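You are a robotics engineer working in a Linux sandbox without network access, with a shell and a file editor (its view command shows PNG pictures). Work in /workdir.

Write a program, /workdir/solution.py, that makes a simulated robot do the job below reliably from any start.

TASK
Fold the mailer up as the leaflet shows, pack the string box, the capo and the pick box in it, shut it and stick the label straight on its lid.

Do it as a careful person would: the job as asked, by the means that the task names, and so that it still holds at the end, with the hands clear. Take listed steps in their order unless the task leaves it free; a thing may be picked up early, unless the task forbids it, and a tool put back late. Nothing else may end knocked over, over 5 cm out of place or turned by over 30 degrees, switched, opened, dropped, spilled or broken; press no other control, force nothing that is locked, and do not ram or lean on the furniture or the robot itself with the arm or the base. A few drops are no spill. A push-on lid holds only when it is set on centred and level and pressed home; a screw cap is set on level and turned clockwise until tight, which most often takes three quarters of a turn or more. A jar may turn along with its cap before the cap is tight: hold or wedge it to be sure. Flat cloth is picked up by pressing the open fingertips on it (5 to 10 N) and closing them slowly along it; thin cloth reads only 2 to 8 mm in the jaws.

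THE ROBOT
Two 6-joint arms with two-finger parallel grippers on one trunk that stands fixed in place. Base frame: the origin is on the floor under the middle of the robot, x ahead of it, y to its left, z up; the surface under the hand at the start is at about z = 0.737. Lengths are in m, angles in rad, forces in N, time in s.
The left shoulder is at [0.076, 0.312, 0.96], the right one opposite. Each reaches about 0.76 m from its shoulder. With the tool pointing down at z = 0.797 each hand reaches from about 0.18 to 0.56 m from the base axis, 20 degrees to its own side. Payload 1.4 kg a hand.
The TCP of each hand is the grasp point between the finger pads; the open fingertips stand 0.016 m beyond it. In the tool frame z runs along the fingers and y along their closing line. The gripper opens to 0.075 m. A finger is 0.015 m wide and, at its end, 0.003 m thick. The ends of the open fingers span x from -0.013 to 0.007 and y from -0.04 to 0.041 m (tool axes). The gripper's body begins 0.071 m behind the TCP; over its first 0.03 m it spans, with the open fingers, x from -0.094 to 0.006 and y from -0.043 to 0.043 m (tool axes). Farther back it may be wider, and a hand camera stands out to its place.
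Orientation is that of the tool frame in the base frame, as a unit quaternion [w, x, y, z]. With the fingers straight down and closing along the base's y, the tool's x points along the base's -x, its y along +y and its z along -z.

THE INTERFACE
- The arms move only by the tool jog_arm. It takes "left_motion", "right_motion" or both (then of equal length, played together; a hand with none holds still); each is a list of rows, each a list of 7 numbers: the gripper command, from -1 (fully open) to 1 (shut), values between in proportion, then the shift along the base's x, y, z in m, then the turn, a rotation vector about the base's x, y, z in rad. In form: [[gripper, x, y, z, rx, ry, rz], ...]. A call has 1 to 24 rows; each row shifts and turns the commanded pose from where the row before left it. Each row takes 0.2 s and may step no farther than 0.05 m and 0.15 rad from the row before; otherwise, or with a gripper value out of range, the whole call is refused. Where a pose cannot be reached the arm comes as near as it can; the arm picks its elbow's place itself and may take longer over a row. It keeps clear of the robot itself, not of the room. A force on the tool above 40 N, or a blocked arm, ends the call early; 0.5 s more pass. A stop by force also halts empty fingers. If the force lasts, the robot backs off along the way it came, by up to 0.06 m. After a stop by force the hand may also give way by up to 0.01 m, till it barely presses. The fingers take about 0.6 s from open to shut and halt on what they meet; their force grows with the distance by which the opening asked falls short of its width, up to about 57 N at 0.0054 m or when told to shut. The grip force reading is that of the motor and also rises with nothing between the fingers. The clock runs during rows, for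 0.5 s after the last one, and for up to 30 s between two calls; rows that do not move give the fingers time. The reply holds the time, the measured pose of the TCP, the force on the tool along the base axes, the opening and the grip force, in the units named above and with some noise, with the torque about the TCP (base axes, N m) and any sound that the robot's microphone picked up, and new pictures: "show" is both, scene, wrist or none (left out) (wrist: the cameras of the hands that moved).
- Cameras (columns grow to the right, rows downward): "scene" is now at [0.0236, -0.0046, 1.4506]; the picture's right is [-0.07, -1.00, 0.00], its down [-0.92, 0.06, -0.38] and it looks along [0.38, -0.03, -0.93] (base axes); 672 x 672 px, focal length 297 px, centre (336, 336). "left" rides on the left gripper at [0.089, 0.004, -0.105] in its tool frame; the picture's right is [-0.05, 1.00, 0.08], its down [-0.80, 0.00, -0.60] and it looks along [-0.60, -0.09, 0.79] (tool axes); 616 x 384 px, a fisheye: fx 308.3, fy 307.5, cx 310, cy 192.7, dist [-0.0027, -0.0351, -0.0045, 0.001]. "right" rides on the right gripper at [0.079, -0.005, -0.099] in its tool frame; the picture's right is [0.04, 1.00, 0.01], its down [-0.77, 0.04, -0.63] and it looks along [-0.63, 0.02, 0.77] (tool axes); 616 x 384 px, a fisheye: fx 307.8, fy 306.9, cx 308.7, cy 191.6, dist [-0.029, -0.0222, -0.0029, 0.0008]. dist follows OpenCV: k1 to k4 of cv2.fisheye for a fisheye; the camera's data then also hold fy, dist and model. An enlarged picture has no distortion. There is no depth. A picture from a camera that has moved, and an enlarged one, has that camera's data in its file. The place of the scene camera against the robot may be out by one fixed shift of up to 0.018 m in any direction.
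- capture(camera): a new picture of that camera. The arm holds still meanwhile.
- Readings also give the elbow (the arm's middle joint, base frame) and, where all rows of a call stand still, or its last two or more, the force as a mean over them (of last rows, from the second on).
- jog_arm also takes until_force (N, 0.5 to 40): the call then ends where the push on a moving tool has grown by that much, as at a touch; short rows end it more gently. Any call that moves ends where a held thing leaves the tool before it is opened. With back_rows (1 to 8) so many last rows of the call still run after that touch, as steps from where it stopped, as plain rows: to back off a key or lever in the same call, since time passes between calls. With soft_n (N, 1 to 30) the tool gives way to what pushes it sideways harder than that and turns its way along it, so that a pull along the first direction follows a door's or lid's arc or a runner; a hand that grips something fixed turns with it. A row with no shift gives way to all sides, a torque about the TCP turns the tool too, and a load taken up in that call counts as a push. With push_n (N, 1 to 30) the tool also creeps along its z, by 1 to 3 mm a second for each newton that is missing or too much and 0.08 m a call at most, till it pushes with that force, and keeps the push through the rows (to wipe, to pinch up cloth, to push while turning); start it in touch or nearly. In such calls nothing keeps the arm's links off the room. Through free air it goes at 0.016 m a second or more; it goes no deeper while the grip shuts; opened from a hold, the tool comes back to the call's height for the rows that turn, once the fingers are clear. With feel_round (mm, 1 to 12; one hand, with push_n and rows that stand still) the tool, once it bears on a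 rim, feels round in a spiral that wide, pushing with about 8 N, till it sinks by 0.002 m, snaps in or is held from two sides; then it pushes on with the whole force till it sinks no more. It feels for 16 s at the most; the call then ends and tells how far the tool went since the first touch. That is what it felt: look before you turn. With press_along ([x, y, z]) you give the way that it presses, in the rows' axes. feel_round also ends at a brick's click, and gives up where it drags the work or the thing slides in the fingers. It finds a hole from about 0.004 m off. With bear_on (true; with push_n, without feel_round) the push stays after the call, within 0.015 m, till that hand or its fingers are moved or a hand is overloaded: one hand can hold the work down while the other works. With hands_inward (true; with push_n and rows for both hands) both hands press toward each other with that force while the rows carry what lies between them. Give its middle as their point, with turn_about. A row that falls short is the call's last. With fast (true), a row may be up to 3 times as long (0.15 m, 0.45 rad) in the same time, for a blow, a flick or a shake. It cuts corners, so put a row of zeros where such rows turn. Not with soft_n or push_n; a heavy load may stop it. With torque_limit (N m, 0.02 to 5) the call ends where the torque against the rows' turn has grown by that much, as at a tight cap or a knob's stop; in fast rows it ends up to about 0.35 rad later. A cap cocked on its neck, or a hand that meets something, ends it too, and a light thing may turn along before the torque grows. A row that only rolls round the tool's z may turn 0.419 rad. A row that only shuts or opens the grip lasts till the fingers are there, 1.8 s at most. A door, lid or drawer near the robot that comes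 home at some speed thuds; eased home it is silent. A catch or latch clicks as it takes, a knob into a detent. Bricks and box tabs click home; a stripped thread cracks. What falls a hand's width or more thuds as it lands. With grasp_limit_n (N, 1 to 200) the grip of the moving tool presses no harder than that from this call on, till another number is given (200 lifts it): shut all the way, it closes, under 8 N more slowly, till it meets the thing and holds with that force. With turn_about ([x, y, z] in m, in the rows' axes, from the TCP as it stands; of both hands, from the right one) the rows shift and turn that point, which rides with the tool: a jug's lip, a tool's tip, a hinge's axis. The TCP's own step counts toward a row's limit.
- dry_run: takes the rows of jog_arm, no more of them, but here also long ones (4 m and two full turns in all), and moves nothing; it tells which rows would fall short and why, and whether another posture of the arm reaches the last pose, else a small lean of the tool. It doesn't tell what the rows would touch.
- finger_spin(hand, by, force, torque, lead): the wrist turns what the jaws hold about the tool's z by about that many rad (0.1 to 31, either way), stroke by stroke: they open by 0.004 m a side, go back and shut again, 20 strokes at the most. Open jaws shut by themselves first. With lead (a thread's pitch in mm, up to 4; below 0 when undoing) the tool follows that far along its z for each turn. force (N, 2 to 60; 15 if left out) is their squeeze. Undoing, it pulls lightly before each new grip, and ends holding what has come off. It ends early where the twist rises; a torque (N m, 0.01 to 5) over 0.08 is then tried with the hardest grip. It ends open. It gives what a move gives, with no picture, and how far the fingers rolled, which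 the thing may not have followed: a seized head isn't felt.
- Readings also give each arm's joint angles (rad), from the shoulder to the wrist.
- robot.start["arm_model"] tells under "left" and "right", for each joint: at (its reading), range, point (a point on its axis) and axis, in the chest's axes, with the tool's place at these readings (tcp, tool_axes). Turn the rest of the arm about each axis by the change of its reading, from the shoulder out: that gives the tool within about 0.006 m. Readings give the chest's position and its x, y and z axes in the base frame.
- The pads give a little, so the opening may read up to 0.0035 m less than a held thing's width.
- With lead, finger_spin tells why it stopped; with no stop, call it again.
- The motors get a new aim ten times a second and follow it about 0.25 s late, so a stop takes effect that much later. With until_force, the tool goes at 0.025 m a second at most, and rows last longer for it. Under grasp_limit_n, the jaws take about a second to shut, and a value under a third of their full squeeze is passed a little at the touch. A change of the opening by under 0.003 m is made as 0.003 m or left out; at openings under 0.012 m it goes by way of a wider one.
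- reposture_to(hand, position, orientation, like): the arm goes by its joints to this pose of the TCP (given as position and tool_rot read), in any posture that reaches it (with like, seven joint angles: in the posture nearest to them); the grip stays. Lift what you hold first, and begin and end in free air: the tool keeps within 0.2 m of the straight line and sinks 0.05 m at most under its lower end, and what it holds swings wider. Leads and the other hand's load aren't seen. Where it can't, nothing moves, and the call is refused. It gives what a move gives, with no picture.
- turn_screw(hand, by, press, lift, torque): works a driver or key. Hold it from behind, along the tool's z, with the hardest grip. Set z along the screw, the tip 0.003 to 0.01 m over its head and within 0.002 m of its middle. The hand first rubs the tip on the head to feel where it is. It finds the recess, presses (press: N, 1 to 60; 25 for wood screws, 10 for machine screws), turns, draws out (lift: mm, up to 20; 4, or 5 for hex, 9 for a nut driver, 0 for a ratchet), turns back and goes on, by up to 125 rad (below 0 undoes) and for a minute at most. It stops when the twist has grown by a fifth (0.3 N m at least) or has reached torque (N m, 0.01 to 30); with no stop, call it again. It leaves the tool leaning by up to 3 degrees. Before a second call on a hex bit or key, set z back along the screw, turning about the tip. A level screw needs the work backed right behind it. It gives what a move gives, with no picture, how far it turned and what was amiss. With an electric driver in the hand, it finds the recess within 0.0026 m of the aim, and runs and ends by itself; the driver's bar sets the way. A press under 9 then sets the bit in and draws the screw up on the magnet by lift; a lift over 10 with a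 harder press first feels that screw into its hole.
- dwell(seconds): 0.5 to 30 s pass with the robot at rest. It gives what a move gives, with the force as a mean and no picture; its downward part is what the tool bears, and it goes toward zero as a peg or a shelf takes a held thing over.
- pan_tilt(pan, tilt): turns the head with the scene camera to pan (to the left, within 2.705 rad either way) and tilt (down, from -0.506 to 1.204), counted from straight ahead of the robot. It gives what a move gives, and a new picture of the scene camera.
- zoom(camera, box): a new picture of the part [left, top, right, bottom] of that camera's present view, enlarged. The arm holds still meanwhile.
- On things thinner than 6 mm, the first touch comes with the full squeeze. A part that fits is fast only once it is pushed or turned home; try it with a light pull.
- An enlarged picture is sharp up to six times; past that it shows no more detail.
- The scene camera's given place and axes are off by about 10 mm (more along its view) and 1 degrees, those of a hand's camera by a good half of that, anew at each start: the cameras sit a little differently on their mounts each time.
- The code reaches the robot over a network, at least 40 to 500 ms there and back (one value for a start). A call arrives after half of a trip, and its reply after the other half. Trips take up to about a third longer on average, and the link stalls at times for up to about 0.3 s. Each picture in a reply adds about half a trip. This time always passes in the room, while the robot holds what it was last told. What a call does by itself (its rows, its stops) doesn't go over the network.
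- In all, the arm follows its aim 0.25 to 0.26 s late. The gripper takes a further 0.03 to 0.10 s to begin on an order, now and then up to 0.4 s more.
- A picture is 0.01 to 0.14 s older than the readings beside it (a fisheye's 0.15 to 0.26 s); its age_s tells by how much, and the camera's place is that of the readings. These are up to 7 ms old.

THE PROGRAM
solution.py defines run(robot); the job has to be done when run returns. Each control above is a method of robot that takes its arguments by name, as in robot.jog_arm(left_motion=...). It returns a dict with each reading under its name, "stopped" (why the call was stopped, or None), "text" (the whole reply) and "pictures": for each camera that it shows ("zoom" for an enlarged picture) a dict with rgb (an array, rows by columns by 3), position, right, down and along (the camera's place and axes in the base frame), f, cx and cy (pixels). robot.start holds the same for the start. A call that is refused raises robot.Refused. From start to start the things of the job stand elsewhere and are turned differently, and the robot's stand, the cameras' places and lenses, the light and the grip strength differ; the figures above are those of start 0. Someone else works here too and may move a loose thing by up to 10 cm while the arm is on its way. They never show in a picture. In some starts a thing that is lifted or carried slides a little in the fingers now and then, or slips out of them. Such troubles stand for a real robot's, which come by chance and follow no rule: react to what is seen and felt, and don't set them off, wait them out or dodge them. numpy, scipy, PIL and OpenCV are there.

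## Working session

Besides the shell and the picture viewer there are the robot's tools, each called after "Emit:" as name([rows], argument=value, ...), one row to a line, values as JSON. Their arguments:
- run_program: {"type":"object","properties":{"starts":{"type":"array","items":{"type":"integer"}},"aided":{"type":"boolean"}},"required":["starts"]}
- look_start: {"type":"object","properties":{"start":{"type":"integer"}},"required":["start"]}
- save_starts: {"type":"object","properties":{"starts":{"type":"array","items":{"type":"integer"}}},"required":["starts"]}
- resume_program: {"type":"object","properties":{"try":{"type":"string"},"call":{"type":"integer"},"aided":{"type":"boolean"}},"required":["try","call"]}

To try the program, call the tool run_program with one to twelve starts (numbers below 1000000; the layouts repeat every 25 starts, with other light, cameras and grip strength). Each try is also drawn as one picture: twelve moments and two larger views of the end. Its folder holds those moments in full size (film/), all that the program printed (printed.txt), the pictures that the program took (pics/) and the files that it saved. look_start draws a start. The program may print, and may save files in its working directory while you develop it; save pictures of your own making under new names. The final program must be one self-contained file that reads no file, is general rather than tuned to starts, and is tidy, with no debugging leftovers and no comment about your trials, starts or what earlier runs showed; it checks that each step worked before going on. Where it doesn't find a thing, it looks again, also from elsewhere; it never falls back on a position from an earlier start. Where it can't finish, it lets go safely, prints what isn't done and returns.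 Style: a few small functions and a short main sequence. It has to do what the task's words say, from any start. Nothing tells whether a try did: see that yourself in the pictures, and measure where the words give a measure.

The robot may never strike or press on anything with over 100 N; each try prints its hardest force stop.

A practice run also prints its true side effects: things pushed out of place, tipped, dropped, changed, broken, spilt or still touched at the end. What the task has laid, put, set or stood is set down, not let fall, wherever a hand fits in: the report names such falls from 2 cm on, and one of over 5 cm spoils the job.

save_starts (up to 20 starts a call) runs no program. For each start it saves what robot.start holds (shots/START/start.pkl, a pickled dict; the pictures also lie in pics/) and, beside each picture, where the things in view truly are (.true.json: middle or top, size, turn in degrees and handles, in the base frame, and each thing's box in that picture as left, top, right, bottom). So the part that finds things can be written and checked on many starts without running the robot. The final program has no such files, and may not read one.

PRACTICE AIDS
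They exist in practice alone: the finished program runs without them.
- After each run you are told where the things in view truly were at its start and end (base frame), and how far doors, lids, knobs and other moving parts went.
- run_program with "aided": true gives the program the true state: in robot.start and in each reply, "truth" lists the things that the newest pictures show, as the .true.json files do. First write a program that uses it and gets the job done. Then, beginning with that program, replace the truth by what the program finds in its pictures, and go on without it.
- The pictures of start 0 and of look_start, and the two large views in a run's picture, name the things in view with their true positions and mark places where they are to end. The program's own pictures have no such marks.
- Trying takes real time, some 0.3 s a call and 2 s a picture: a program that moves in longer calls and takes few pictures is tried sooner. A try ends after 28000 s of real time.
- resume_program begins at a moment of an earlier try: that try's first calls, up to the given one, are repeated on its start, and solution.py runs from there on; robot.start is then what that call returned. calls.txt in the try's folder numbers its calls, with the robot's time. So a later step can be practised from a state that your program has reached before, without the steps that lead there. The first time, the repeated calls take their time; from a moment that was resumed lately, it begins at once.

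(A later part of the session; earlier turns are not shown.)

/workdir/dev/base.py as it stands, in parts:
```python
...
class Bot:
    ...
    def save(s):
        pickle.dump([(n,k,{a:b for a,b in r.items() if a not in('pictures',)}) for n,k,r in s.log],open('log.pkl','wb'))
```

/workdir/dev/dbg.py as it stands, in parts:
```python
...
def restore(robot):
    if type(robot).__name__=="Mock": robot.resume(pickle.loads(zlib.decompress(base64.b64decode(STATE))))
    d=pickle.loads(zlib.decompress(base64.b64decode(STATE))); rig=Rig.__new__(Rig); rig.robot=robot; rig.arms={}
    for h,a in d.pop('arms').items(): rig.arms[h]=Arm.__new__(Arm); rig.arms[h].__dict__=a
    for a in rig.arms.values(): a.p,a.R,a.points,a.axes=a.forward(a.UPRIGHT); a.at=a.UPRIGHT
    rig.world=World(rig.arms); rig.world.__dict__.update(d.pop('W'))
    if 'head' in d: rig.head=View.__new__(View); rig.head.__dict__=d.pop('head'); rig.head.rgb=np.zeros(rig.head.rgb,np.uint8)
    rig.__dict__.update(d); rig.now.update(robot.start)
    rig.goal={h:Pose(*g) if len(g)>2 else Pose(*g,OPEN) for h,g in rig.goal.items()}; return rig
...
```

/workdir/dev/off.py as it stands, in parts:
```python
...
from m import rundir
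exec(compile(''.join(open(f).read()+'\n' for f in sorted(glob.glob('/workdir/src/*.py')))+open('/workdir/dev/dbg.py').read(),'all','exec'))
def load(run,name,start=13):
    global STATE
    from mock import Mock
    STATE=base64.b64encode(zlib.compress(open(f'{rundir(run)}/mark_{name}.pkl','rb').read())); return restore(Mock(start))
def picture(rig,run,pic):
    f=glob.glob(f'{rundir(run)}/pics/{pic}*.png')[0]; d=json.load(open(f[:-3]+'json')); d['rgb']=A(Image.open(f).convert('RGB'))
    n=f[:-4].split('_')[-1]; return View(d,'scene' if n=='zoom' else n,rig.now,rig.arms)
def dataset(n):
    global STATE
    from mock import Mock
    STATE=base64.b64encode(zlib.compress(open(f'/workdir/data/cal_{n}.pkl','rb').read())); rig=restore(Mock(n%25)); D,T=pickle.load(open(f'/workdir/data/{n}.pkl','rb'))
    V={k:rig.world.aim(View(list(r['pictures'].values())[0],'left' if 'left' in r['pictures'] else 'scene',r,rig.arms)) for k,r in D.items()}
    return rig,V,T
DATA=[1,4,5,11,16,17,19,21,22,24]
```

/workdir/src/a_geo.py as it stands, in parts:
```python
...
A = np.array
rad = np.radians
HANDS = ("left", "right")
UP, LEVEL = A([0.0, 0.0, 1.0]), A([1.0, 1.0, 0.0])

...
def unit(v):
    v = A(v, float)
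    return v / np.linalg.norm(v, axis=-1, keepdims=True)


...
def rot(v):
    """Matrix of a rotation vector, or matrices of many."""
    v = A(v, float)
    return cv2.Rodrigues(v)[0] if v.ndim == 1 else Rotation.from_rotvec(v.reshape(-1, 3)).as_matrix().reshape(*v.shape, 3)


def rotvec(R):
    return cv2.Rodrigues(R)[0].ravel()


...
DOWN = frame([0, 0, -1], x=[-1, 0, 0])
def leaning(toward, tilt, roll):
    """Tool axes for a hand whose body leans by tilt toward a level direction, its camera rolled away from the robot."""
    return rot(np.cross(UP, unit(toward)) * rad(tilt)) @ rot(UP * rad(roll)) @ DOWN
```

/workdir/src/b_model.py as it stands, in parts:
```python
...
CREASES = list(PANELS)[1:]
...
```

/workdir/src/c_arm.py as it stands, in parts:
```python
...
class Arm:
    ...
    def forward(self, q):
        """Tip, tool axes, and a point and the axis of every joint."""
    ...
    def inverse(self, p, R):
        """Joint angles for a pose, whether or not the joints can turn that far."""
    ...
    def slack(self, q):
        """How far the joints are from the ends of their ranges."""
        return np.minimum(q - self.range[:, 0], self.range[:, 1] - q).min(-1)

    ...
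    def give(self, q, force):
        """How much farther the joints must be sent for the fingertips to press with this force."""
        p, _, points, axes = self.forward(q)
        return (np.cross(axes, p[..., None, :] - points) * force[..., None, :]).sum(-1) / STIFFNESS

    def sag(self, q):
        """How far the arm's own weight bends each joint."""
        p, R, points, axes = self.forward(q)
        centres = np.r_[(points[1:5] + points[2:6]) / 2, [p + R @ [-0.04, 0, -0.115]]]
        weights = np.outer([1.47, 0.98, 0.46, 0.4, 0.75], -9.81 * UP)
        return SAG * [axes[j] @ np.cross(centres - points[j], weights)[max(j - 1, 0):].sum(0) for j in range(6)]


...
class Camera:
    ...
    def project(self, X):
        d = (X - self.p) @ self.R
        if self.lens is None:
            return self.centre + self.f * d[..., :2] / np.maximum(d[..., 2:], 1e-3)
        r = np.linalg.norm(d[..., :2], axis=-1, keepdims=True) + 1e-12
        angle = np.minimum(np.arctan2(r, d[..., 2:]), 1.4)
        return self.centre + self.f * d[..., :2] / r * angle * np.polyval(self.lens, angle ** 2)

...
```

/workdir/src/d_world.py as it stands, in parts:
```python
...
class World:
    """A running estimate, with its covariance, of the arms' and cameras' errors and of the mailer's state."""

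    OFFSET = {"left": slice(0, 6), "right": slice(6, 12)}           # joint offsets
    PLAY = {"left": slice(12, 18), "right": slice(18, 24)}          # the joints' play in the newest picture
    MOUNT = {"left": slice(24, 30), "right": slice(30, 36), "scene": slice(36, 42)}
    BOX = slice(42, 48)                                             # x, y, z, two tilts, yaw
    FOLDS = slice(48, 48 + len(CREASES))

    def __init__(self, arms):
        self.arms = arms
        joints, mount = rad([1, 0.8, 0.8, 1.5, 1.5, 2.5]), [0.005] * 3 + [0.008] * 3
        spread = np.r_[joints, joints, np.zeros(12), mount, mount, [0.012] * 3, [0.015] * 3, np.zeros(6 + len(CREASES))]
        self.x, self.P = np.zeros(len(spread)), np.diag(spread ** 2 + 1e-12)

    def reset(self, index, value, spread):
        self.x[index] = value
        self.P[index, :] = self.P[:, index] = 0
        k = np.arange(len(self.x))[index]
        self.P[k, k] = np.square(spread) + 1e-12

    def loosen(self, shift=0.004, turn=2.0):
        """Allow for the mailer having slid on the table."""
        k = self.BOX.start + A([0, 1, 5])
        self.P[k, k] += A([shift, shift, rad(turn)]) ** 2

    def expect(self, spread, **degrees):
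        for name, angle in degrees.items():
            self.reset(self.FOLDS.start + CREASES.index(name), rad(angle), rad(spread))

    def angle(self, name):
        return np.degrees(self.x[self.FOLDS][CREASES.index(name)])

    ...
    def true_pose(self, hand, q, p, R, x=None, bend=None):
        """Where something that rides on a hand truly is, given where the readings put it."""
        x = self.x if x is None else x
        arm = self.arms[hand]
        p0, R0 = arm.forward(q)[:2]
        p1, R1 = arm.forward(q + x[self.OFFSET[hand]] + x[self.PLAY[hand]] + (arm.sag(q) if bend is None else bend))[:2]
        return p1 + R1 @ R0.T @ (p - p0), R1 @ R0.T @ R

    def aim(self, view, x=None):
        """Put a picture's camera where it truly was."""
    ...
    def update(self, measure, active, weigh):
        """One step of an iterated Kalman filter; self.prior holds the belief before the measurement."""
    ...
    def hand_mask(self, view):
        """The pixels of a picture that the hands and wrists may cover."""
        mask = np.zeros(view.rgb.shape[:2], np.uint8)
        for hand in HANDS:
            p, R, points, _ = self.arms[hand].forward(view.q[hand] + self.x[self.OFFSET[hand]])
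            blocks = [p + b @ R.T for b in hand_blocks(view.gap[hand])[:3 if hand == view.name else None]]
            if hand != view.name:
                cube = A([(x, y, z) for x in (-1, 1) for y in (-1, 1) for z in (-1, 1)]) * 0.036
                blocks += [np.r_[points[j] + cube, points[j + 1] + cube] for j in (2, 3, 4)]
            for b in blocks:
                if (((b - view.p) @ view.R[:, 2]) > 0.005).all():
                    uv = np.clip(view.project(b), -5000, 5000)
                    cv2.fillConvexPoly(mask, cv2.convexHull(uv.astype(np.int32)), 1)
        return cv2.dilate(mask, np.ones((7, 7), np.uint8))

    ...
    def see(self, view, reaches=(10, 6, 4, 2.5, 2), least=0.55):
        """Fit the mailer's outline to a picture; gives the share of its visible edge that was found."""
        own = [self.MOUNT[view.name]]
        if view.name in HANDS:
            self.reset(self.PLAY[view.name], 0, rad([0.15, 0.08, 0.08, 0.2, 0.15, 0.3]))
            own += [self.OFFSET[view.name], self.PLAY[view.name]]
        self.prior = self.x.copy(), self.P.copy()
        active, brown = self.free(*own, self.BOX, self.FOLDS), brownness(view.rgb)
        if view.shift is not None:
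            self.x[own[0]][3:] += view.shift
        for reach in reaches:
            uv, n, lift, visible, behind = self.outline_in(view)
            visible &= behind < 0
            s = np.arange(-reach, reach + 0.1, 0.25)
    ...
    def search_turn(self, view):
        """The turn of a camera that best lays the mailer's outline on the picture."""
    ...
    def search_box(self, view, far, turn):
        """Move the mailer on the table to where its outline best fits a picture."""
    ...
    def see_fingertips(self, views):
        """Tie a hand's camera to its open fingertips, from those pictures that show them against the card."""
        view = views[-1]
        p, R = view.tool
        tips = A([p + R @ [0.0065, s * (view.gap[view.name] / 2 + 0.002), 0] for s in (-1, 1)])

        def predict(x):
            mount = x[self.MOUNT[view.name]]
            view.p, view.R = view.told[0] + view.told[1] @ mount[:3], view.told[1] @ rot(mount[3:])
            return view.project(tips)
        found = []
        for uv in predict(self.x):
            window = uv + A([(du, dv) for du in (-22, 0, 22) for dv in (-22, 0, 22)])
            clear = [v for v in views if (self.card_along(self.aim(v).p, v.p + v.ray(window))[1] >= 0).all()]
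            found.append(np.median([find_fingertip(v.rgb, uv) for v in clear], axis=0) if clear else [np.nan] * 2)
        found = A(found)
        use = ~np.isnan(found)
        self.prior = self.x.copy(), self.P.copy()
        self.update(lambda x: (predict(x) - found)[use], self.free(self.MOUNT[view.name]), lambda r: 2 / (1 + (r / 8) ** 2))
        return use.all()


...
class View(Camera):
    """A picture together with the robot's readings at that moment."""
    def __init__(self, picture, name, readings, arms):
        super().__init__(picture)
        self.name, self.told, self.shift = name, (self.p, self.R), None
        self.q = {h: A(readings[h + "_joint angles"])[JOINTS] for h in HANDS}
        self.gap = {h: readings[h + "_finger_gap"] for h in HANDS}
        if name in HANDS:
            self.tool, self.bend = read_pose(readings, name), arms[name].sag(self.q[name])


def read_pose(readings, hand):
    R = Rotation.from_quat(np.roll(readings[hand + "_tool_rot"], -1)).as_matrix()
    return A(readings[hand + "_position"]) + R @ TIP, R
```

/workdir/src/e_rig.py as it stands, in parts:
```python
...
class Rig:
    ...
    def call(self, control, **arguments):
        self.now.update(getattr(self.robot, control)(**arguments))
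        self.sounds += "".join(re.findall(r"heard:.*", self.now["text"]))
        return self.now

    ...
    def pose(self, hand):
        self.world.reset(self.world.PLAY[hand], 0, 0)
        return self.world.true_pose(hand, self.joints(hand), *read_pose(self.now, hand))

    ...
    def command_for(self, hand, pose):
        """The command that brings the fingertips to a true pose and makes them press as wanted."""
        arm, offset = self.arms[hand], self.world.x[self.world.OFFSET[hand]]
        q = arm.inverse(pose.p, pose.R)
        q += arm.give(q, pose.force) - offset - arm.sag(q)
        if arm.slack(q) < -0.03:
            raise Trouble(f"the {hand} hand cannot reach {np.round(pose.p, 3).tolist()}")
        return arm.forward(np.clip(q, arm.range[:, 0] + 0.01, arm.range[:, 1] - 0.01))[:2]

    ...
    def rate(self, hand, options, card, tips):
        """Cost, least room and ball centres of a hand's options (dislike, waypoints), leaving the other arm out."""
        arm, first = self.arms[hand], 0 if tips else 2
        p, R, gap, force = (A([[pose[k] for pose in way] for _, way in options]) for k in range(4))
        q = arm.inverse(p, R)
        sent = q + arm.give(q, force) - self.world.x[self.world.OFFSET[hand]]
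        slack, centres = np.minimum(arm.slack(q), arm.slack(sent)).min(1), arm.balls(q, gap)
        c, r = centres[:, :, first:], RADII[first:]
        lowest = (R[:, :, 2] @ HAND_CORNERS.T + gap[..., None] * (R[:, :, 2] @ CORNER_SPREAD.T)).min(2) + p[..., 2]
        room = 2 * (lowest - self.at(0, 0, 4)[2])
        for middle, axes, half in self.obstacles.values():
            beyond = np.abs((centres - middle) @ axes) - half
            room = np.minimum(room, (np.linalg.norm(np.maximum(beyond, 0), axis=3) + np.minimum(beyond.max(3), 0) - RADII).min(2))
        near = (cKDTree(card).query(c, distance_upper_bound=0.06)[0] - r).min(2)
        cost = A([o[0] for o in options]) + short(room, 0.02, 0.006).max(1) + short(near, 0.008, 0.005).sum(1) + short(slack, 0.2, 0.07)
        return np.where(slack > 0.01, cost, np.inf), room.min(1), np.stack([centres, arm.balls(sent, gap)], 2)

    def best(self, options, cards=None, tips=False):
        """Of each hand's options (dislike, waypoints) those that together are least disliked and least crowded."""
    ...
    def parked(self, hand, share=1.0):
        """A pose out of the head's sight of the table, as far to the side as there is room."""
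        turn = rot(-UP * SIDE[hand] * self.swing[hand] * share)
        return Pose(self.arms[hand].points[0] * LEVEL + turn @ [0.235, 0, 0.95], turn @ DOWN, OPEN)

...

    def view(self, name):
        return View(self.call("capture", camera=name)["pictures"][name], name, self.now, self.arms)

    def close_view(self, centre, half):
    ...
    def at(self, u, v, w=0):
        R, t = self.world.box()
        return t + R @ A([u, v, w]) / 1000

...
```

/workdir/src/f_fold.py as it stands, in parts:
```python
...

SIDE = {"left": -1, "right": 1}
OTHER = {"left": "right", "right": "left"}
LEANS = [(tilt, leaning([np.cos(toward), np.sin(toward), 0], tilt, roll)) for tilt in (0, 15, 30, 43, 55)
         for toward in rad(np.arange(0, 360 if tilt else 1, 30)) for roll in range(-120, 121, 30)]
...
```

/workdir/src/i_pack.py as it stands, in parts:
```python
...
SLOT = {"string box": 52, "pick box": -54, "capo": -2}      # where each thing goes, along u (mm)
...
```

```bash
cd /workdir && cat > /tmp/t8.py <<'E'
exec(open('/workdir/dev/off.py').read())
from scipy.optimize import least_squares
RES=pickle.load(open('/workdir/data/calposes.pkl','rb')); ROWS={}
for n in DATA:
  rig,V,T=dataset(n); m=T['mailer']; np.set_printoptions(precision=1)
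  for model in('rigid','base'):
    def res(x):
        Rb=rot(UP*rad(m['yaw']+x[0])); tb=A(m['centre'])-[0,0,.0014]+x[1:4]/1000; out=[x[:4]/.4]
        for k,hh in enumerate(HANDS):
            y=x[4+17*k:21+17*k]; arm=rig.arms[hh]; out.append(y/np.r_[[2]*6,[5]*3,[.5]*3,[20]*3,1,1])
            for h,q,told,tool,(pc,Rc),C in RES[n]:
                if h!=hh: continue
                p0,R0=arm.forward(q)[:2]; p1,R1=arm.forward(q+rad(y[:6])+arm.sag(q))[:2]
                if model=='rigid': B=rot(rad([*y[15:],0])); p1=arm.points[0]+B@(p1-arm.points[0]); R1=B@R1
                p1=p1+y[12:15]/1000
                R=R1@R0.T@told[1]; p=p1+R1@R0.T@(told[0]-p0)+R@y[6:9]/1000; R=R@rot(rad(y[9:12]))
                tip=(tool[0]-told[0])@told[1]
                out.append((tb+Rb@(pc+Rc@tip)-p-R@tip)*1000/.7); out.append(np.degrees(rotvec(Rb@Rc@R.T))/.2)
        return np.concatenate(out)
    s=least_squares(res,np.zeros(38)); x=s.x
    print(n,model,'%.0f'%(2*s.cost),end='  ')
  for k,h in enumerate(HANDS): ROWS.setdefault(h,[]).append(x[4+17*k:21+17*k]); y=ROWS[h][-1]; print('|',y[:6],y[12:15],end='')
  print()
for h in HANDS:
    Y=A(ROWS[h]); print(h,'mean',Y.mean(0),'\n  std',Y.std(0))
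    C=np.linalg.lstsq(np.c_[Y[:,[0,3,4]],np.ones(len(Y))],Y[:,12:15],rcond=None)[0]; print(C.T,(np.c_[Y[:,[0,3,4]],np.ones(len(Y))]@C-Y[:,12:15]).std(0))
    arm=rig.arms[h]; best=[]
    for x_,y_,z_,t_ in product(np.arange(.25,.6,.05),np.arange(-.1,.5,.05),(.76,.85,.95),(0,30,60)):
        p=A([x_,-SIDE[h]*y_,z_]); q=arm.inverse(p,leaning((arm.points[0]-p)*LEVEL,t_,0))
        if arm.slack(q)<0: continue
        E=A([(arm.forward(q+rad(y[:6])+arm.sag(q))[0]-p)*1000+y[12:15] for y in Y]); best.append((np.linalg.norm(E.std(0)),p*100,t_,E.mean(0),E.std(0)))
    for b in sorted(best,key=lambda b:b[0])[:3]: print(b)
E
python3 /tmp/t8.py
```

```text
1 rigid 113  1 base 154  | [ 0.2 -0.8  0.  -0.3  1.5 -1.8] [-0.6 -3.8  2.3]| [ 0.  -0.7  0.3 -0.2  0.1  3.1] [ 3.6 -3.1  0.5]
4 rigid 45  4 base 60  | [-0.1 -1.1  0.5 -1.5  0.7  1.4] [-4.  -0.9 -0.8]| [ 0.3 -1.   0.1 -1.2  0.9 -1.1] [-2.5  1.5  0.2]
5 rigid 189  5 base 245  | [-0.4 -2.   1.1 -4.4  0.9  0. ] [-15.3  -4.1  -0.9]| [-0.1 -1.6  1.  -0.7  0.5  0.6] [ 1.2  2.6 -1.7]
11 rigid 77  11 base 107  | [ 0.1 -0.8 -0.5 -3.5  1.7  0.6] [-17.5   0.    2.3]| [-0.5 -0.3 -0.1 -0.3 -1.7 -2.6] [ 1.  -1.7  2.2]
16 rigid 89  16 base 116  | [-0.1 -1.  -0.1  0.5  2.1  2.1] [-1.2 -5.2 -2. ]| [ 0.5 -0.4 -0.1  1.3  0.9  0.1] [ 8.6 -2.6  0.5]
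17 rigid 118  17 base 144  | [-0.1 -0.6 -0.1 -2.4 -1.6  1.5] [-7.6  5.7 -1.4]| [-0.6 -0.  -1.2  4.9  0.8 -3.4] [11.9  3.4 -3.9]
19 rigid 40  19 base 120  | [-0.5 -0.6  0.3 -0.6 -0.9 -1.8] [ 0.5 -0.8  3.8]| [ 0.8 -1.2  0.2 -1.6  3.  -0.6] [-3.8  3.5 -0.8]
21 rigid 45  21 base 73  | [-0.5 -0.7  0.2  0.8 -0.5 -2.9] [ 4.1 -3.2  1.4]| [-0.3 -0.6 -0.1 -3.3 -0.7 -2.8] [-12.4  -0.1   2.5]
22 rigid 131  22 base 166  | [-0.1 -0.8 -0.3 -2.6  0.9 -3.8] [-10.5  -5.2   0.7]| [ 0.1 -0.8  0.3 -1.3  2.7 -0.7] [-7.3  4.4  2.4]
24 rigid 59  24 base 121  | [-0.4 -0.7 -0.1 -4.6 -0.4  0.3] [-17.7   2.5   2.1]| [-0.4 -0.7 -0.2 -1.5  0.1 -0.9] [-7.9  2.8  0.6]
left mean [-0.2 -0.9  0.1 -1.8  0.5 -0.4  1.3 -0.9  5.  -0.1  0.1  0.  -7.  -1.5  0.7  0.   0. ] 
  std [0.3 0.4 0.4 1.8 1.2 1.9 2.5 4.4 8.2 0.3 0.4 0.2 7.5 3.4 1.8 0.  0. ]
[[-1.4  4.  -1.1  0.6]
 [ 7.2 -0.6 -2.9  0.1]
 [-0.6  0.  -0.2  0.7]] [1.4 1.6 1.8]
(np.float64(2.3244846471698146), array([45., 25., 85.]), 0, array([-0.9,  1. ,  0.2]), array([1.5, 0.9, 1.5]))
(np.float64(2.330830694758006), array([45., 20., 85.]), 0, array([-0.7,  0.3,  0.2]), array([1.2, 1.4, 1.5]))
(np.float64(2.333133979873567), array([45., 20., 95.]), 0, array([-0.4,  0.3,  0.2]), array([1.2, 1.3, 1.5]))
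right mean [-0.  -0.7  0.  -0.4  0.7 -0.8  0.9  0.5  4.6  0.1 -0.1 -0.2 -0.8  1.1  0.3  0.   0. ] 
  std [0.4 0.4 0.5 2.1 1.3 1.8 4.4 3.9 6.9 0.4 0.2 0.3 7.2 2.6 1.9 0.  0. ]
[[ 9.3  3.6 -2.4  2.4]
 [-6.  -0.3  2.5 -0.9]
 [ 0.2 -0.6 -0.4  0.3]] [1.4 1.2 1.2]
(np.float64(2.8521696649648964), array([ 35., -30.,  76.]), 0, array([-0.8, -1.8,  1. ]), array([2.3, 1.6, 0.5]))
(np.float64(2.8945952866881512), array([ 40., -30.,  76.]), 0, array([-1.1, -1.8,  0.7]), array([2.3, 1.6, 0.5]))
(np.float64(2.8992382617192987), array([ 30., -30.,  76.]), 0, array([-0.4, -1.8,  1.1]), array([2.2, 1.7, 0.6]))
```

```bash
cd /workdir && cat > /tmp/t8.py <<'E'
exec(open('/workdir/dev/off.py').read())
from scipy.optimize import least_squares
RES=pickle.load(open('/workdir/data/calposes.pkl','rb')); ROWS={}; np.set_printoptions(precision=2)
for n in DATA:
  rig,V,T=dataset(n); m=T['mailer']; np.set_printoptions(precision=2); SG={tuple(r[1]):rig.arms[r[0]].sag(r[1]) for r in RES[n]}; print(n,end=' ')
  DIR={}
  for h in HANDS:
    pk=rig.parked(h); q0=rig.arms[h].inverse(pk.p,pk.R)
    for r in RES[n]:
        if r[0]==h: DIR[tuple(r[1])]=np.tanh((r[1]-q0)/.03); q0=r[1]
  for model in('b','bt','bl','bs','bg','bp','bpt','bpts'):
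    def res(x):
        Rb=rot(UP*rad(m['yaw']+x[0])); tb=A(m['centre'])-[0,0,.0014]+x[1:4]/1000; out=[x[:4]/.4]
        for k,hh in enumerate(HANDS):
            y=np.zeros(38); y[use]=x[4+len(use)*k:4+len(use)*(k+1)]; arm=rig.arms[hh]; out.append(y/np.r_[.4,.4,.4,2,2,2,4,4,8,[.4]*3,[20]*3,.5,.5,[3]*3,[1]*6,[.5]*6,[.3]*6])
            for h,q,told,tool,(pc,Rc),C in RES[n]:
                if h!=hh: continue
                p0,R0=arm.forward(q)[:2]; p1,R1,pts,_=arm.forward(q+rad(y[:6]+[0,-.8,0,0,0,0]+y[26:32]*(q-[0,.7,1.2,1.2,1.57,0])+y[32:38]*DIR[tuple(q)])+SG[tuple(q)]*(1+y[20:26]))
                p1=p1+y[17:20]@unit(pts[2:5]-pts[1:4])/1000
                B=rot(rad([*y[15:17],0])); p1=arm.points[0]+B@(p1-arm.points[0])+y[12:15]/1000; R1=B@R1
                R=R1@R0.T@told[1]; p=p1+R1@R0.T@(told[0]-p0)+R@y[6:9]/1000; R=R@rot(rad(y[9:12]))
                tip=(tool[0]-told[0])@told[1]*1.6
                out.append((tb+Rb@(pc+Rc@tip)-p-R@tip)*1000/.7); out.append(np.degrees(rotvec(Rb@Rc@R.T))/.2)
            Y[hh]=y
        return np.concatenate(out)
    Y={}; use=np.concatenate([{'b':np.r_[:15],'t':np.r_[15:17],'l':np.r_[17:20],'s':np.r_[21:25],'g':np.r_[26:32],'p':np.r_[32:38]}[c] for c in model])
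    s=least_squares(res,np.zeros(4+2*len(use)),method='lm',max_nfev=4*(5+2*len(use))); res(s.x); print(model,'%.0f'%(2*s.cost),end='  ')
    for h in HANDS: ROWS.setdefault((model,h),[]).append(Y[h][use[15:]])
  print()
for k,v in ROWS.items():
    if k[0]!='b': print(k,np.mean(v,0),np.std(v,0))
print(np.c_[ROWS['bpt','left'],ROWS['bpt','right']])
E
time python3 /tmp/t8.py
```

```text
1 b 149  bt 110  bl 136  bs 139  bg 131  bp 103  bpt 79  bpts 72  
4 b 62  bt 49  bl 59  bs 55  bg 50  bp 47  bpt 36  bpts 34  
5 b 250  bt 187  bl 224  bs 232  bg 203  bp 182  bpt 124  bpts 117  
11 b 104  bt 84  bl 91  bs 91  bg 82  bp 89  bpt 65  bpts 57  
16 b 112  bt 93  bl 104  bs 106  bg 99  bp 98  bpt 79  bpts 73  
17 b 153  bt 129  bl 134  bs 137  bg 114  bp 126  bpt 108  bpts 93  
19 b 125  bt 55  bl 118  bs 110  bg 106  bp 109  bpt 46  bpts 43  
21 b 71  bt 46  bl 69  bs 69  bg 65  bp 61  bpt 41  bpts 39  
22 b 152  bt 124  bl 148  bs 144  bg 143  bp 136  bpt 109  bpts 105  
24 b 117  bt 64  bl 97  bs 104  bg 93  bp 100  bpt 53  bpts 46  
('bt', 'left') [ 0.14 -0.5 ] [0.14 0.21]
('bt', 'right') [-0.2  -0.58] [0.13 0.14]
('bl', 'left') [-1.72 -1.22 -0.51] [0.47 1.58 0.95]
('bl', 'right') [-1.49 -1.98 -1.38] [1.44 1.45 1.48]
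('bs', 'left') [-0.1   0.03 -0.16 -0.64] [0.44 0.52 0.22 0.63]
('bs', 'right') [ 0.23  0.12  0.07 -0.62] [0.49 0.46 0.35 0.39]
('bg', 'left') [-0.18 -0.12 -0.07  0.03  0.18 -0.04] [0.11 0.17 0.16 0.17 0.17 0.06]
('bg', 'right') [-0.31 -0.01 -0.13 -0.05  0.19 -0.02] [0.17 0.23 0.22 0.22 0.13 0.05]
('bp', 'left') [-0.04 -0.04 -0.05  0.   -0.02 -0.06] [0.07 0.07 0.06 0.08 0.09 0.09]
('bp', 'right') [-0.09 -0.03 -0.02 -0.04 -0.01 -0.04] [0.05 0.06 0.04 0.06 0.08 0.04]
('bpt', 'left') [-0.05 -0.04 -0.04 -0.   -0.06 -0.06  0.14 -0.52] [0.06 0.04 0.07 0.07 0.1  0.09 0.17 0.23]
('bpt', 'right') [-0.09 -0.03 -0.03 -0.04 -0.03 -0.03 -0.25 -0.51] [0.05 0.03 0.02 0.07 0.08 0.04 0.13 0.13]
('bpts', 'left') [-0.05 -0.05 -0.03 -0.01 -0.07 -0.06  0.17 -0.45  0.11 -0.12 -0.04 -0.42] [0.06 0.04 0.05 0.07 0.1  0.1  0.2  0.25 0.41 0.31 0.31 0.32]
('bpts', 'right') [-0.09 -0.03 -0.01 -0.04 -0.06 -0.03 -0.2  -0.52  0.4  -0.17  0.04 -0.45] [0.05 0.04 0.03 0.06 0.09 0.04 0.14 0.14 0.42 0.23 0.44 0.42]
[[ 0.01 -0.03  0.07 -0.05 -0.04 -0.06  0.16 -0.28 -0.15 -0.03 -0.01 -0.04  0.07 -0.01 -0.46 -0.47]
 [-0.05 -0.02  0.01  0.06  0.05 -0.01  0.29 -0.33 -0.06 -0.06 -0.05 -0.04 -0.22 -0.02  0.03 -0.44]
 [-0.21 -0.14 -0.09 -0.1  -0.3  -0.32  0.22 -0.65 -0.16  0.03 -0.03 -0.12 -0.09 -0.06 -0.25 -0.77]
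 [ 0.   -0.02 -0.09 -0.02 -0.04 -0.   -0.07 -0.44 -0.05 -0.08 -0.02 -0.18 -0.05 -0.07 -0.12 -0.72]
 [-0.05 -0.05 -0.08  0.01 -0.04  0.02  0.18 -0.51 -0.11 -0.03 -0.03  0.02 -0.05 -0.09 -0.28 -0.37]
 [-0.11 -0.02 -0.04  0.06 -0.02 -0.06  0.26 -0.4  -0.1  -0.08 -0.06  0.   -0.01 -0.06 -0.23 -0.42]
 [-0.01  0.    0.04  0.07 -0.1  -0.06  0.18 -1.04 -0.07 -0.   -0.01  0.02  0.07  0.   -0.24 -0.55]
 [-0.02 -0.02  0.01  0.04  0.01 -0.03  0.22 -0.26 -0.07 -0.01 -0.02 -0.01 -0.01 -0.01 -0.28 -0.41]
 [-0.01 -0.12 -0.18 -0.13 -0.15  0.03 -0.28 -0.6  -0.08 -0.03  0.    0.02  0.03  0.03 -0.44 -0.45]
 [-0.04 -0.02 -0.06  0.03  0.03 -0.07  0.22 -0.72  0.01 -0.04 -0.02 -0.11 -0.06 -0.03 -0.19 -0.57]]
real	1m16.412s
user	1m16.495s
sys	0m0.076s
```

```bash
cd /workdir && python3 - <<'E'
s=open('src/d_world.py').read()
a=s.index('    BOX = slice(42, 48)'); b=s.index('    def reset(')
s=s[:a]+'''    BOX = slice(42, 48)                                             # x, y, z, two tilts, yaw
    STAND = {"left": slice(48, 54), "right": slice(54, 60)}         # shift and turn of a whole arm
    FOLDS = slice(60, 60 + len(CREASES))
    HOME = {"left": A([0.4, 0.28, 0.8]), "right": A([0.4, -0.28, 0.8])}     # where the readings are truest

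    def __init__(self, arms):
        self.arms = arms
        joints, mount, stand = rad([0.5, 0.5, 0.5, 2, 2, 2.2]), [0.004, 0.004, 0.008] + [0.007] * 3, [0.0025] * 3 + [0.005, 0.005, 0]
        spread = np.r_[joints, joints, np.zeros(12), mount, mount, [0.012] * 3, [0.015] * 3, np.zeros(6), stand, stand, np.zeros(len(CREASES))]
        self.x, ties = np.zeros(len(spread)), np.eye(len(spread))
        for hand, arm in arms.items():
            q = arm.inverse(self.HOME[hand], DOWN)
            p, _, points, axes = arm.forward(q)
            lever = np.cross(axes, points - p).T
            ties[self.STAND[hand], self.OFFSET[hand]][:3] = lever
            self.x[self.STAND[hand]] = [*(lever @ arm.sag(q)), -0.0035 * SIDE[hand], -0.011, 0]
        self.P = ties * (spread ** 2 + 1e-12) @ ties.T

'''+s[b:]
s=s.replace('''        return p1 + R1 @ R0.T @ (p - p0), R1 @ R0.T @ R
''','''        home, shift, turn = self.HOME[hand], x[self.STAND[hand]][:3], rot(x[self.STAND[hand]][3:])
        return home + shift + turn @ (p1 + R1 @ R0.T @ (p - p0) - home), turn @ R1 @ R0.T @ R

    def joints_for(self, hand, p, R, force):
        """The joint commands that bring the fingertips to true poses and make them press, but for the arm's weight."""
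        home, shift, turn = self.HOME[hand], self.x[self.STAND[hand]][:3], rot(self.x[self.STAND[hand]][3:])
        q = self.arms[hand].inverse(home + (p - home - shift) @ turn, turn.T @ R)
        return q + self.arms[hand].give(q, force) - self.x[self.OFFSET[hand]]
''')
s=s.replace('''            blocks = [p + b @ R.T for b in hand_blocks''','''            p, R = self.true_pose(hand, view.q[hand], *view.tools[hand])
            blocks = [p + b @ R.T for b in hand_blocks''')
s=s.replace('''            p, R, points, _ = self.arms[hand].forward(view.q[hand] + self.x[self.OFFSET[hand]])
''','''            points = self.arms[hand].forward(view.q[hand] + self.x[self.OFFSET[hand]])[2] + self.x[self.STAND[hand]][:3]
''')
s=s.replace("own += [self.OFFSET[view.name], self.PLAY[view.name]]","own += [self.OFFSET[view.name], self.STAND[view.name], self.PLAY[view.name]]")
s=s.replace("        p, R = view.tool\n","        p, R = view.tools[view.name]\n")
s=s.replace('''        if name in HANDS:
            self.tool, self.bend = read_pose(readings, name), arms[name].sag(self.q[name])
''','''        self.tools = {h: read_pose(readings, h) for h in HANDS}
        self.bend = arms[name].sag(self.q[name]) if name in HANDS else None
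''')
open('src/d_world.py','w').write(s)
s=open('src/e_rig.py').read()
s=s.replace('''        arm, offset = self.arms[hand], self.world.x[self.world.OFFSET[hand]]
        q = arm.inverse(pose.p, pose.R)
        q += arm.give(q, pose.force) - offset - arm.sag(q)
''','''        arm, q = self.arms[hand], self.world.joints_for(hand, pose.p, pose.R, pose.force)
        q -= arm.sag(q)
''')
s=s.replace('''        q = arm.inverse(p, R)
        sent = q + arm.give(q, force) - self.world.x[self.world.OFFSET[hand]]
''','''        q, sent = arm.inverse(p, R), self.world.joints_for(hand, p, R, force)
''')
s=s.replace('''    def view(self, name):
''','''    def view(self, name):
        self.call("dwell", seconds=0.5)
''')
open('src/e_rig.py','w').write(s)
s=open('src/f_fold.py').read()
s=s.replace('''SIDE = {"left": -1, "right": 1}
OTHER = {"left": "right", "right": "left"}
''','')
open('src/f_fold.py','w').write(s)
s=open('src/a_geo.py').read()
s=s.replace('''HANDS = ("left", "right")
''','''HANDS = LEFT, RIGHT = "left", "right"
SIDE = {LEFT: -1, RIGHT: 1}
OTHER = {LEFT: RIGHT, RIGHT: LEFT}
''')
open('src/a_geo.py','w').write(s)
s=open('dev/dbg.py').read()
s=s.replace('''rig.world.__dict__.update(d.pop('W'))
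''','''rig.world.__dict__.update(d.pop('W')); w=rig.world; rig.swing={'left':1.1,'right':.1}
    if len(w.x)<70: w.x=np.insert(w.x,[48]*12,0); w.P=np.insert(np.insert(w.P,[48]*12,0,0),[48]*12,0,1)
''')
open('dev/dbg.py','w').write(s)
E
cat > /tmp/t9.py <<'E'
exec(open('/workdir/dev/off.py').read())
OUT=pickle.load(open('/workdir/data/calpics.pkl','rb'))
for n in DATA:
    rig,V,T=dataset(n); m=T['mailer']; w=rig.world=World(rig.arms); np.set_printoptions(precision=1)
    w.reset(w.BOX,[m['centre'][0]+.01,m['centre'][1]-.01,.74,0,0,rad(m['yaw']+1)],[0.03, 0.03, 0.012, 0, 0, 0.06])
    z=picture(rig,f'096_start{n}','00[34]_zoom'); w.search_box(w.aim(z),.04,4); s=w.see(z,(16,10,6,4,2.5,2)); S=[]
    for hh in HANDS:
        vs=[]
        for d,h,r in OUT[n]:
            if h==hh: v=View(d,h,r,rig.arms); v.shift=w.search_turn(v); S.append(w.see(v,(16,10,6,4,2.5,2))); vs.append(v)
        w.see_fingertips(vs)
    print(n,'%.2f min %.2f mean %.2f'%(s,min(S),np.mean(S)),'err',(rig.at(0,0,1.4)-m['centre'])*1000,'%.1f'%((np.degrees(w.x[47])-m['yaw']+180)%360-180),*[np.degrees(w.x[w.OFFSET[h]]) for h in HANDS],*[np.degrees(w.x[w.STAND[h]][3:5]) for h in HANDS],w.x[w.MOUNT['scene']]*1000)
    d=pickle.load(open(f'/workdir/data/cal_{n}.pkl','rb')); d['W']={'x':w.x,'P':w.P}; pickle.dump(d,open(f'/workdir/data/cal_{n}.pkl','wb')); pickle.dump(d,open(f'/workdir/runs/096_start{n}/mark_cal.pkl','wb'))
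E
time python3 /tmp/t9.py
```

```text
1 0.88 min 0.74 mean 0.88 err [-1.2 -0.1 -0. ] -0.0 [ 0.4 -0.2 -0.2  0.   1.4 -1.4] [ 0.  -0.2  0.   0.2 -0.2  3. ] [ 0.  -0.6] [-0.2 -0.7] [ -2.9  -9.4  15.2   7.4 -10.1  -9. ]
4 0.96 min 0.93 mean 0.97 err [-1.5  0.2  1.1] -0.2 [ 0.1 -0.4 -0.2 -1.2  0.2  1.6] [ 0.2 -0.3 -0.  -1.   0.9 -1.4] [ 0.1 -0.7] [-0.  -0.7] [  2.3   2.4  32.    2.  -14.3   6. ]
5 0.93 min 0.78 mean 0.88 err [-0.7 -0.1  0.2] 0.3 [-0.2 -0.3  0.3 -4.4  0.8  0.1] [ 0.  -0.6  0.3 -0.3  0.  -0.2] [ 0.1 -0.8] [-0.2 -0.8] [-5.8  6.2  5.4 -4.2 -9.7  5.9]
11 1.00 min 0.94 mean 0.97 err [-0.5 -0.8 -0.5] 0.1 [ 0.1 -0.3 -0.5 -3.3  1.4  0.8] [-0.2  0.2 -0.2 -0.2 -2.  -2.3] [-0.  -0.7] [-0.1 -0.8] [ 0.4 -6.1 -3.1 -1.7 -5.1 -7.6]
16 1.00 min 0.94 mean 0.98 err [ 0.   1.  -0.2] -0.3 [ 0.4 -0.3 -0.3  0.7  1.8  2.7] [ 0.2 -0.  -0.2  1.5  0.5  0.3] [ 0.1 -0.7] [-0.2 -0.7] [  0.1  -5.5  13.9  16.5 -11.3  -7.6]
17 1.00 min 0.93 mean 0.96 err [1.5 2.8 1.9] 0.2 [-0.3 -0.3 -0.1 -2.3 -1.8  2. ] [ 0.1  0.  -0.7  4.8  0.5 -2.8] [ 0.1 -0.6] [-0.1 -0.7] [-0.   0.7 12.3 -9.9 -3.7 -8.8]
19 1.00 min 0.86 mean 0.97 err [-1.1  0.1  0.1] -0.4 [ 0.1 -0.1  0.5 -0.3 -1.1 -1.6] [ 0.5 -0.4 -0.2 -1.3  2.7 -0.4] [ 0.1 -1.1] [-0.  -0.8] [-4.  -9.  10.4 -3.6  2.1 15.9]
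21 0.95 min 0.88 mean 0.95 err [-0.4  0.1 -0.4] -0.1 [-0.2 -0.3 -0.   1.1 -0.7 -2.7] [-0.4 -0.1 -0.2 -3.2 -1.  -2.7] [ 0.1 -0.6] [-0.1 -0.6] [ 2.  -5.5 10.2 -9.4 14.1  5.8]
22 0.97 min 0.76 mean 0.91 err [-0.5  0.3  0.7] 0.1 [-0.  -0.1 -0.2 -2.7  0.8 -3.5] [ 0.4 -0.2 -0.  -1.3  2.3 -0.4] [-0.1 -0.6] [-0.1 -0.7] [-8.   5.2 16.7 -5.5 -9.4  5.6]
24 0.98 min 0.90 mean 0.97 err [-1.  -0.4  0.8] 0.2 [-0.4 -0.3 -0.1 -4.3 -0.7  1. ] [-0.2 -0.3 -0.2 -1.4 -0.3 -1.1] [ 0.1 -0.8] [-0.2 -0.8] [ 4.8  8.5 -2.6  1.4  3.4 -9.7]
real	0m41.723s
user	1m20.550s
sys	0m0.304s
```

```bash
cd /workdir && sed -i 's/mount, mount, \[0.012\] \* 3, \[0.015\] \* 3/mount, mount, 0.012, 0.012, 0.018, [0.015] * 3/' src/d_world.py && cat > /tmp/t10.py <<'E'
exec(open('/workdir/dev/off.py').read())
rows=[]; np.set_printoptions(precision=2)
for n in DATA:
    rig,V,T=dataset(n); col=[]
    for k in('capo',('hand','string box')):
        v=V[k]; t=T['string box']; c=A(t['centre'])+[0,0,.01]; s=np.arange(-.08,.08,.001)
        g=c+np.stack(np.meshgrid(-s,-s,[0],indexing='ij'),-1)[:,:,0]; uv=v.project(g).astype(np.float32); im=cv2.remap(v.rgb,uv[...,0],uv[...,1],cv2.INTER_LINEAR)
        L=np.log(cv2.GaussianBlur(im.astype(np.float32),(0,0),.7)+8); col.append(im)
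        for f in(L[...,0]-L[...,1],(L[...,0]-L[...,2])/2): col.append(cv2.applyColorMap(np.clip(f*230,0,255).astype(np.uint8),cv2.COLORMAP_TURBO)[...,::-1])
    rows.append(np.vstack(col))
    print(n,[T[k]['size'] for k in SLOT],[round(T[k]['centre'][2]-T[k]['size'][2]/2-T['mailer']['centre'][2]+.0014,4) for k in SLOT],T['spares tray']['size'],round(T['label']['centre'][2]-T['mailer']['centre'][2]+.0014,4))
Image.fromarray(np.hstack(rows)).save('/tmp/a.png')
E
python3 /tmp/t10.py
```

```text
1 [[0.092, 0.045, 0.02], [0.056, 0.039, 0.019], [0.068, 0.039, 0.022]] [0.0044, 0.0049, 0.0044] [0.163, 0.292, 0.01] 0.0744Traceback (most recent call last):
  File "/tmp/t10.py", line 11, in <module>
    print(n,[T[k]['size'] for k in SLOT],[round(T[k]['centre'][2]-T[k]['size'][2]/2-T['mailer']['centre'][2]+.0014,4) for k in SLOT],T['spares tray']['size'],round(T['label']['centre'][2]-T['mailer']['centre'][2]+.0014,4))
                                                                                                                                     ~^^^^^^^^^^^^^^^
KeyError: 'spares tray'
```

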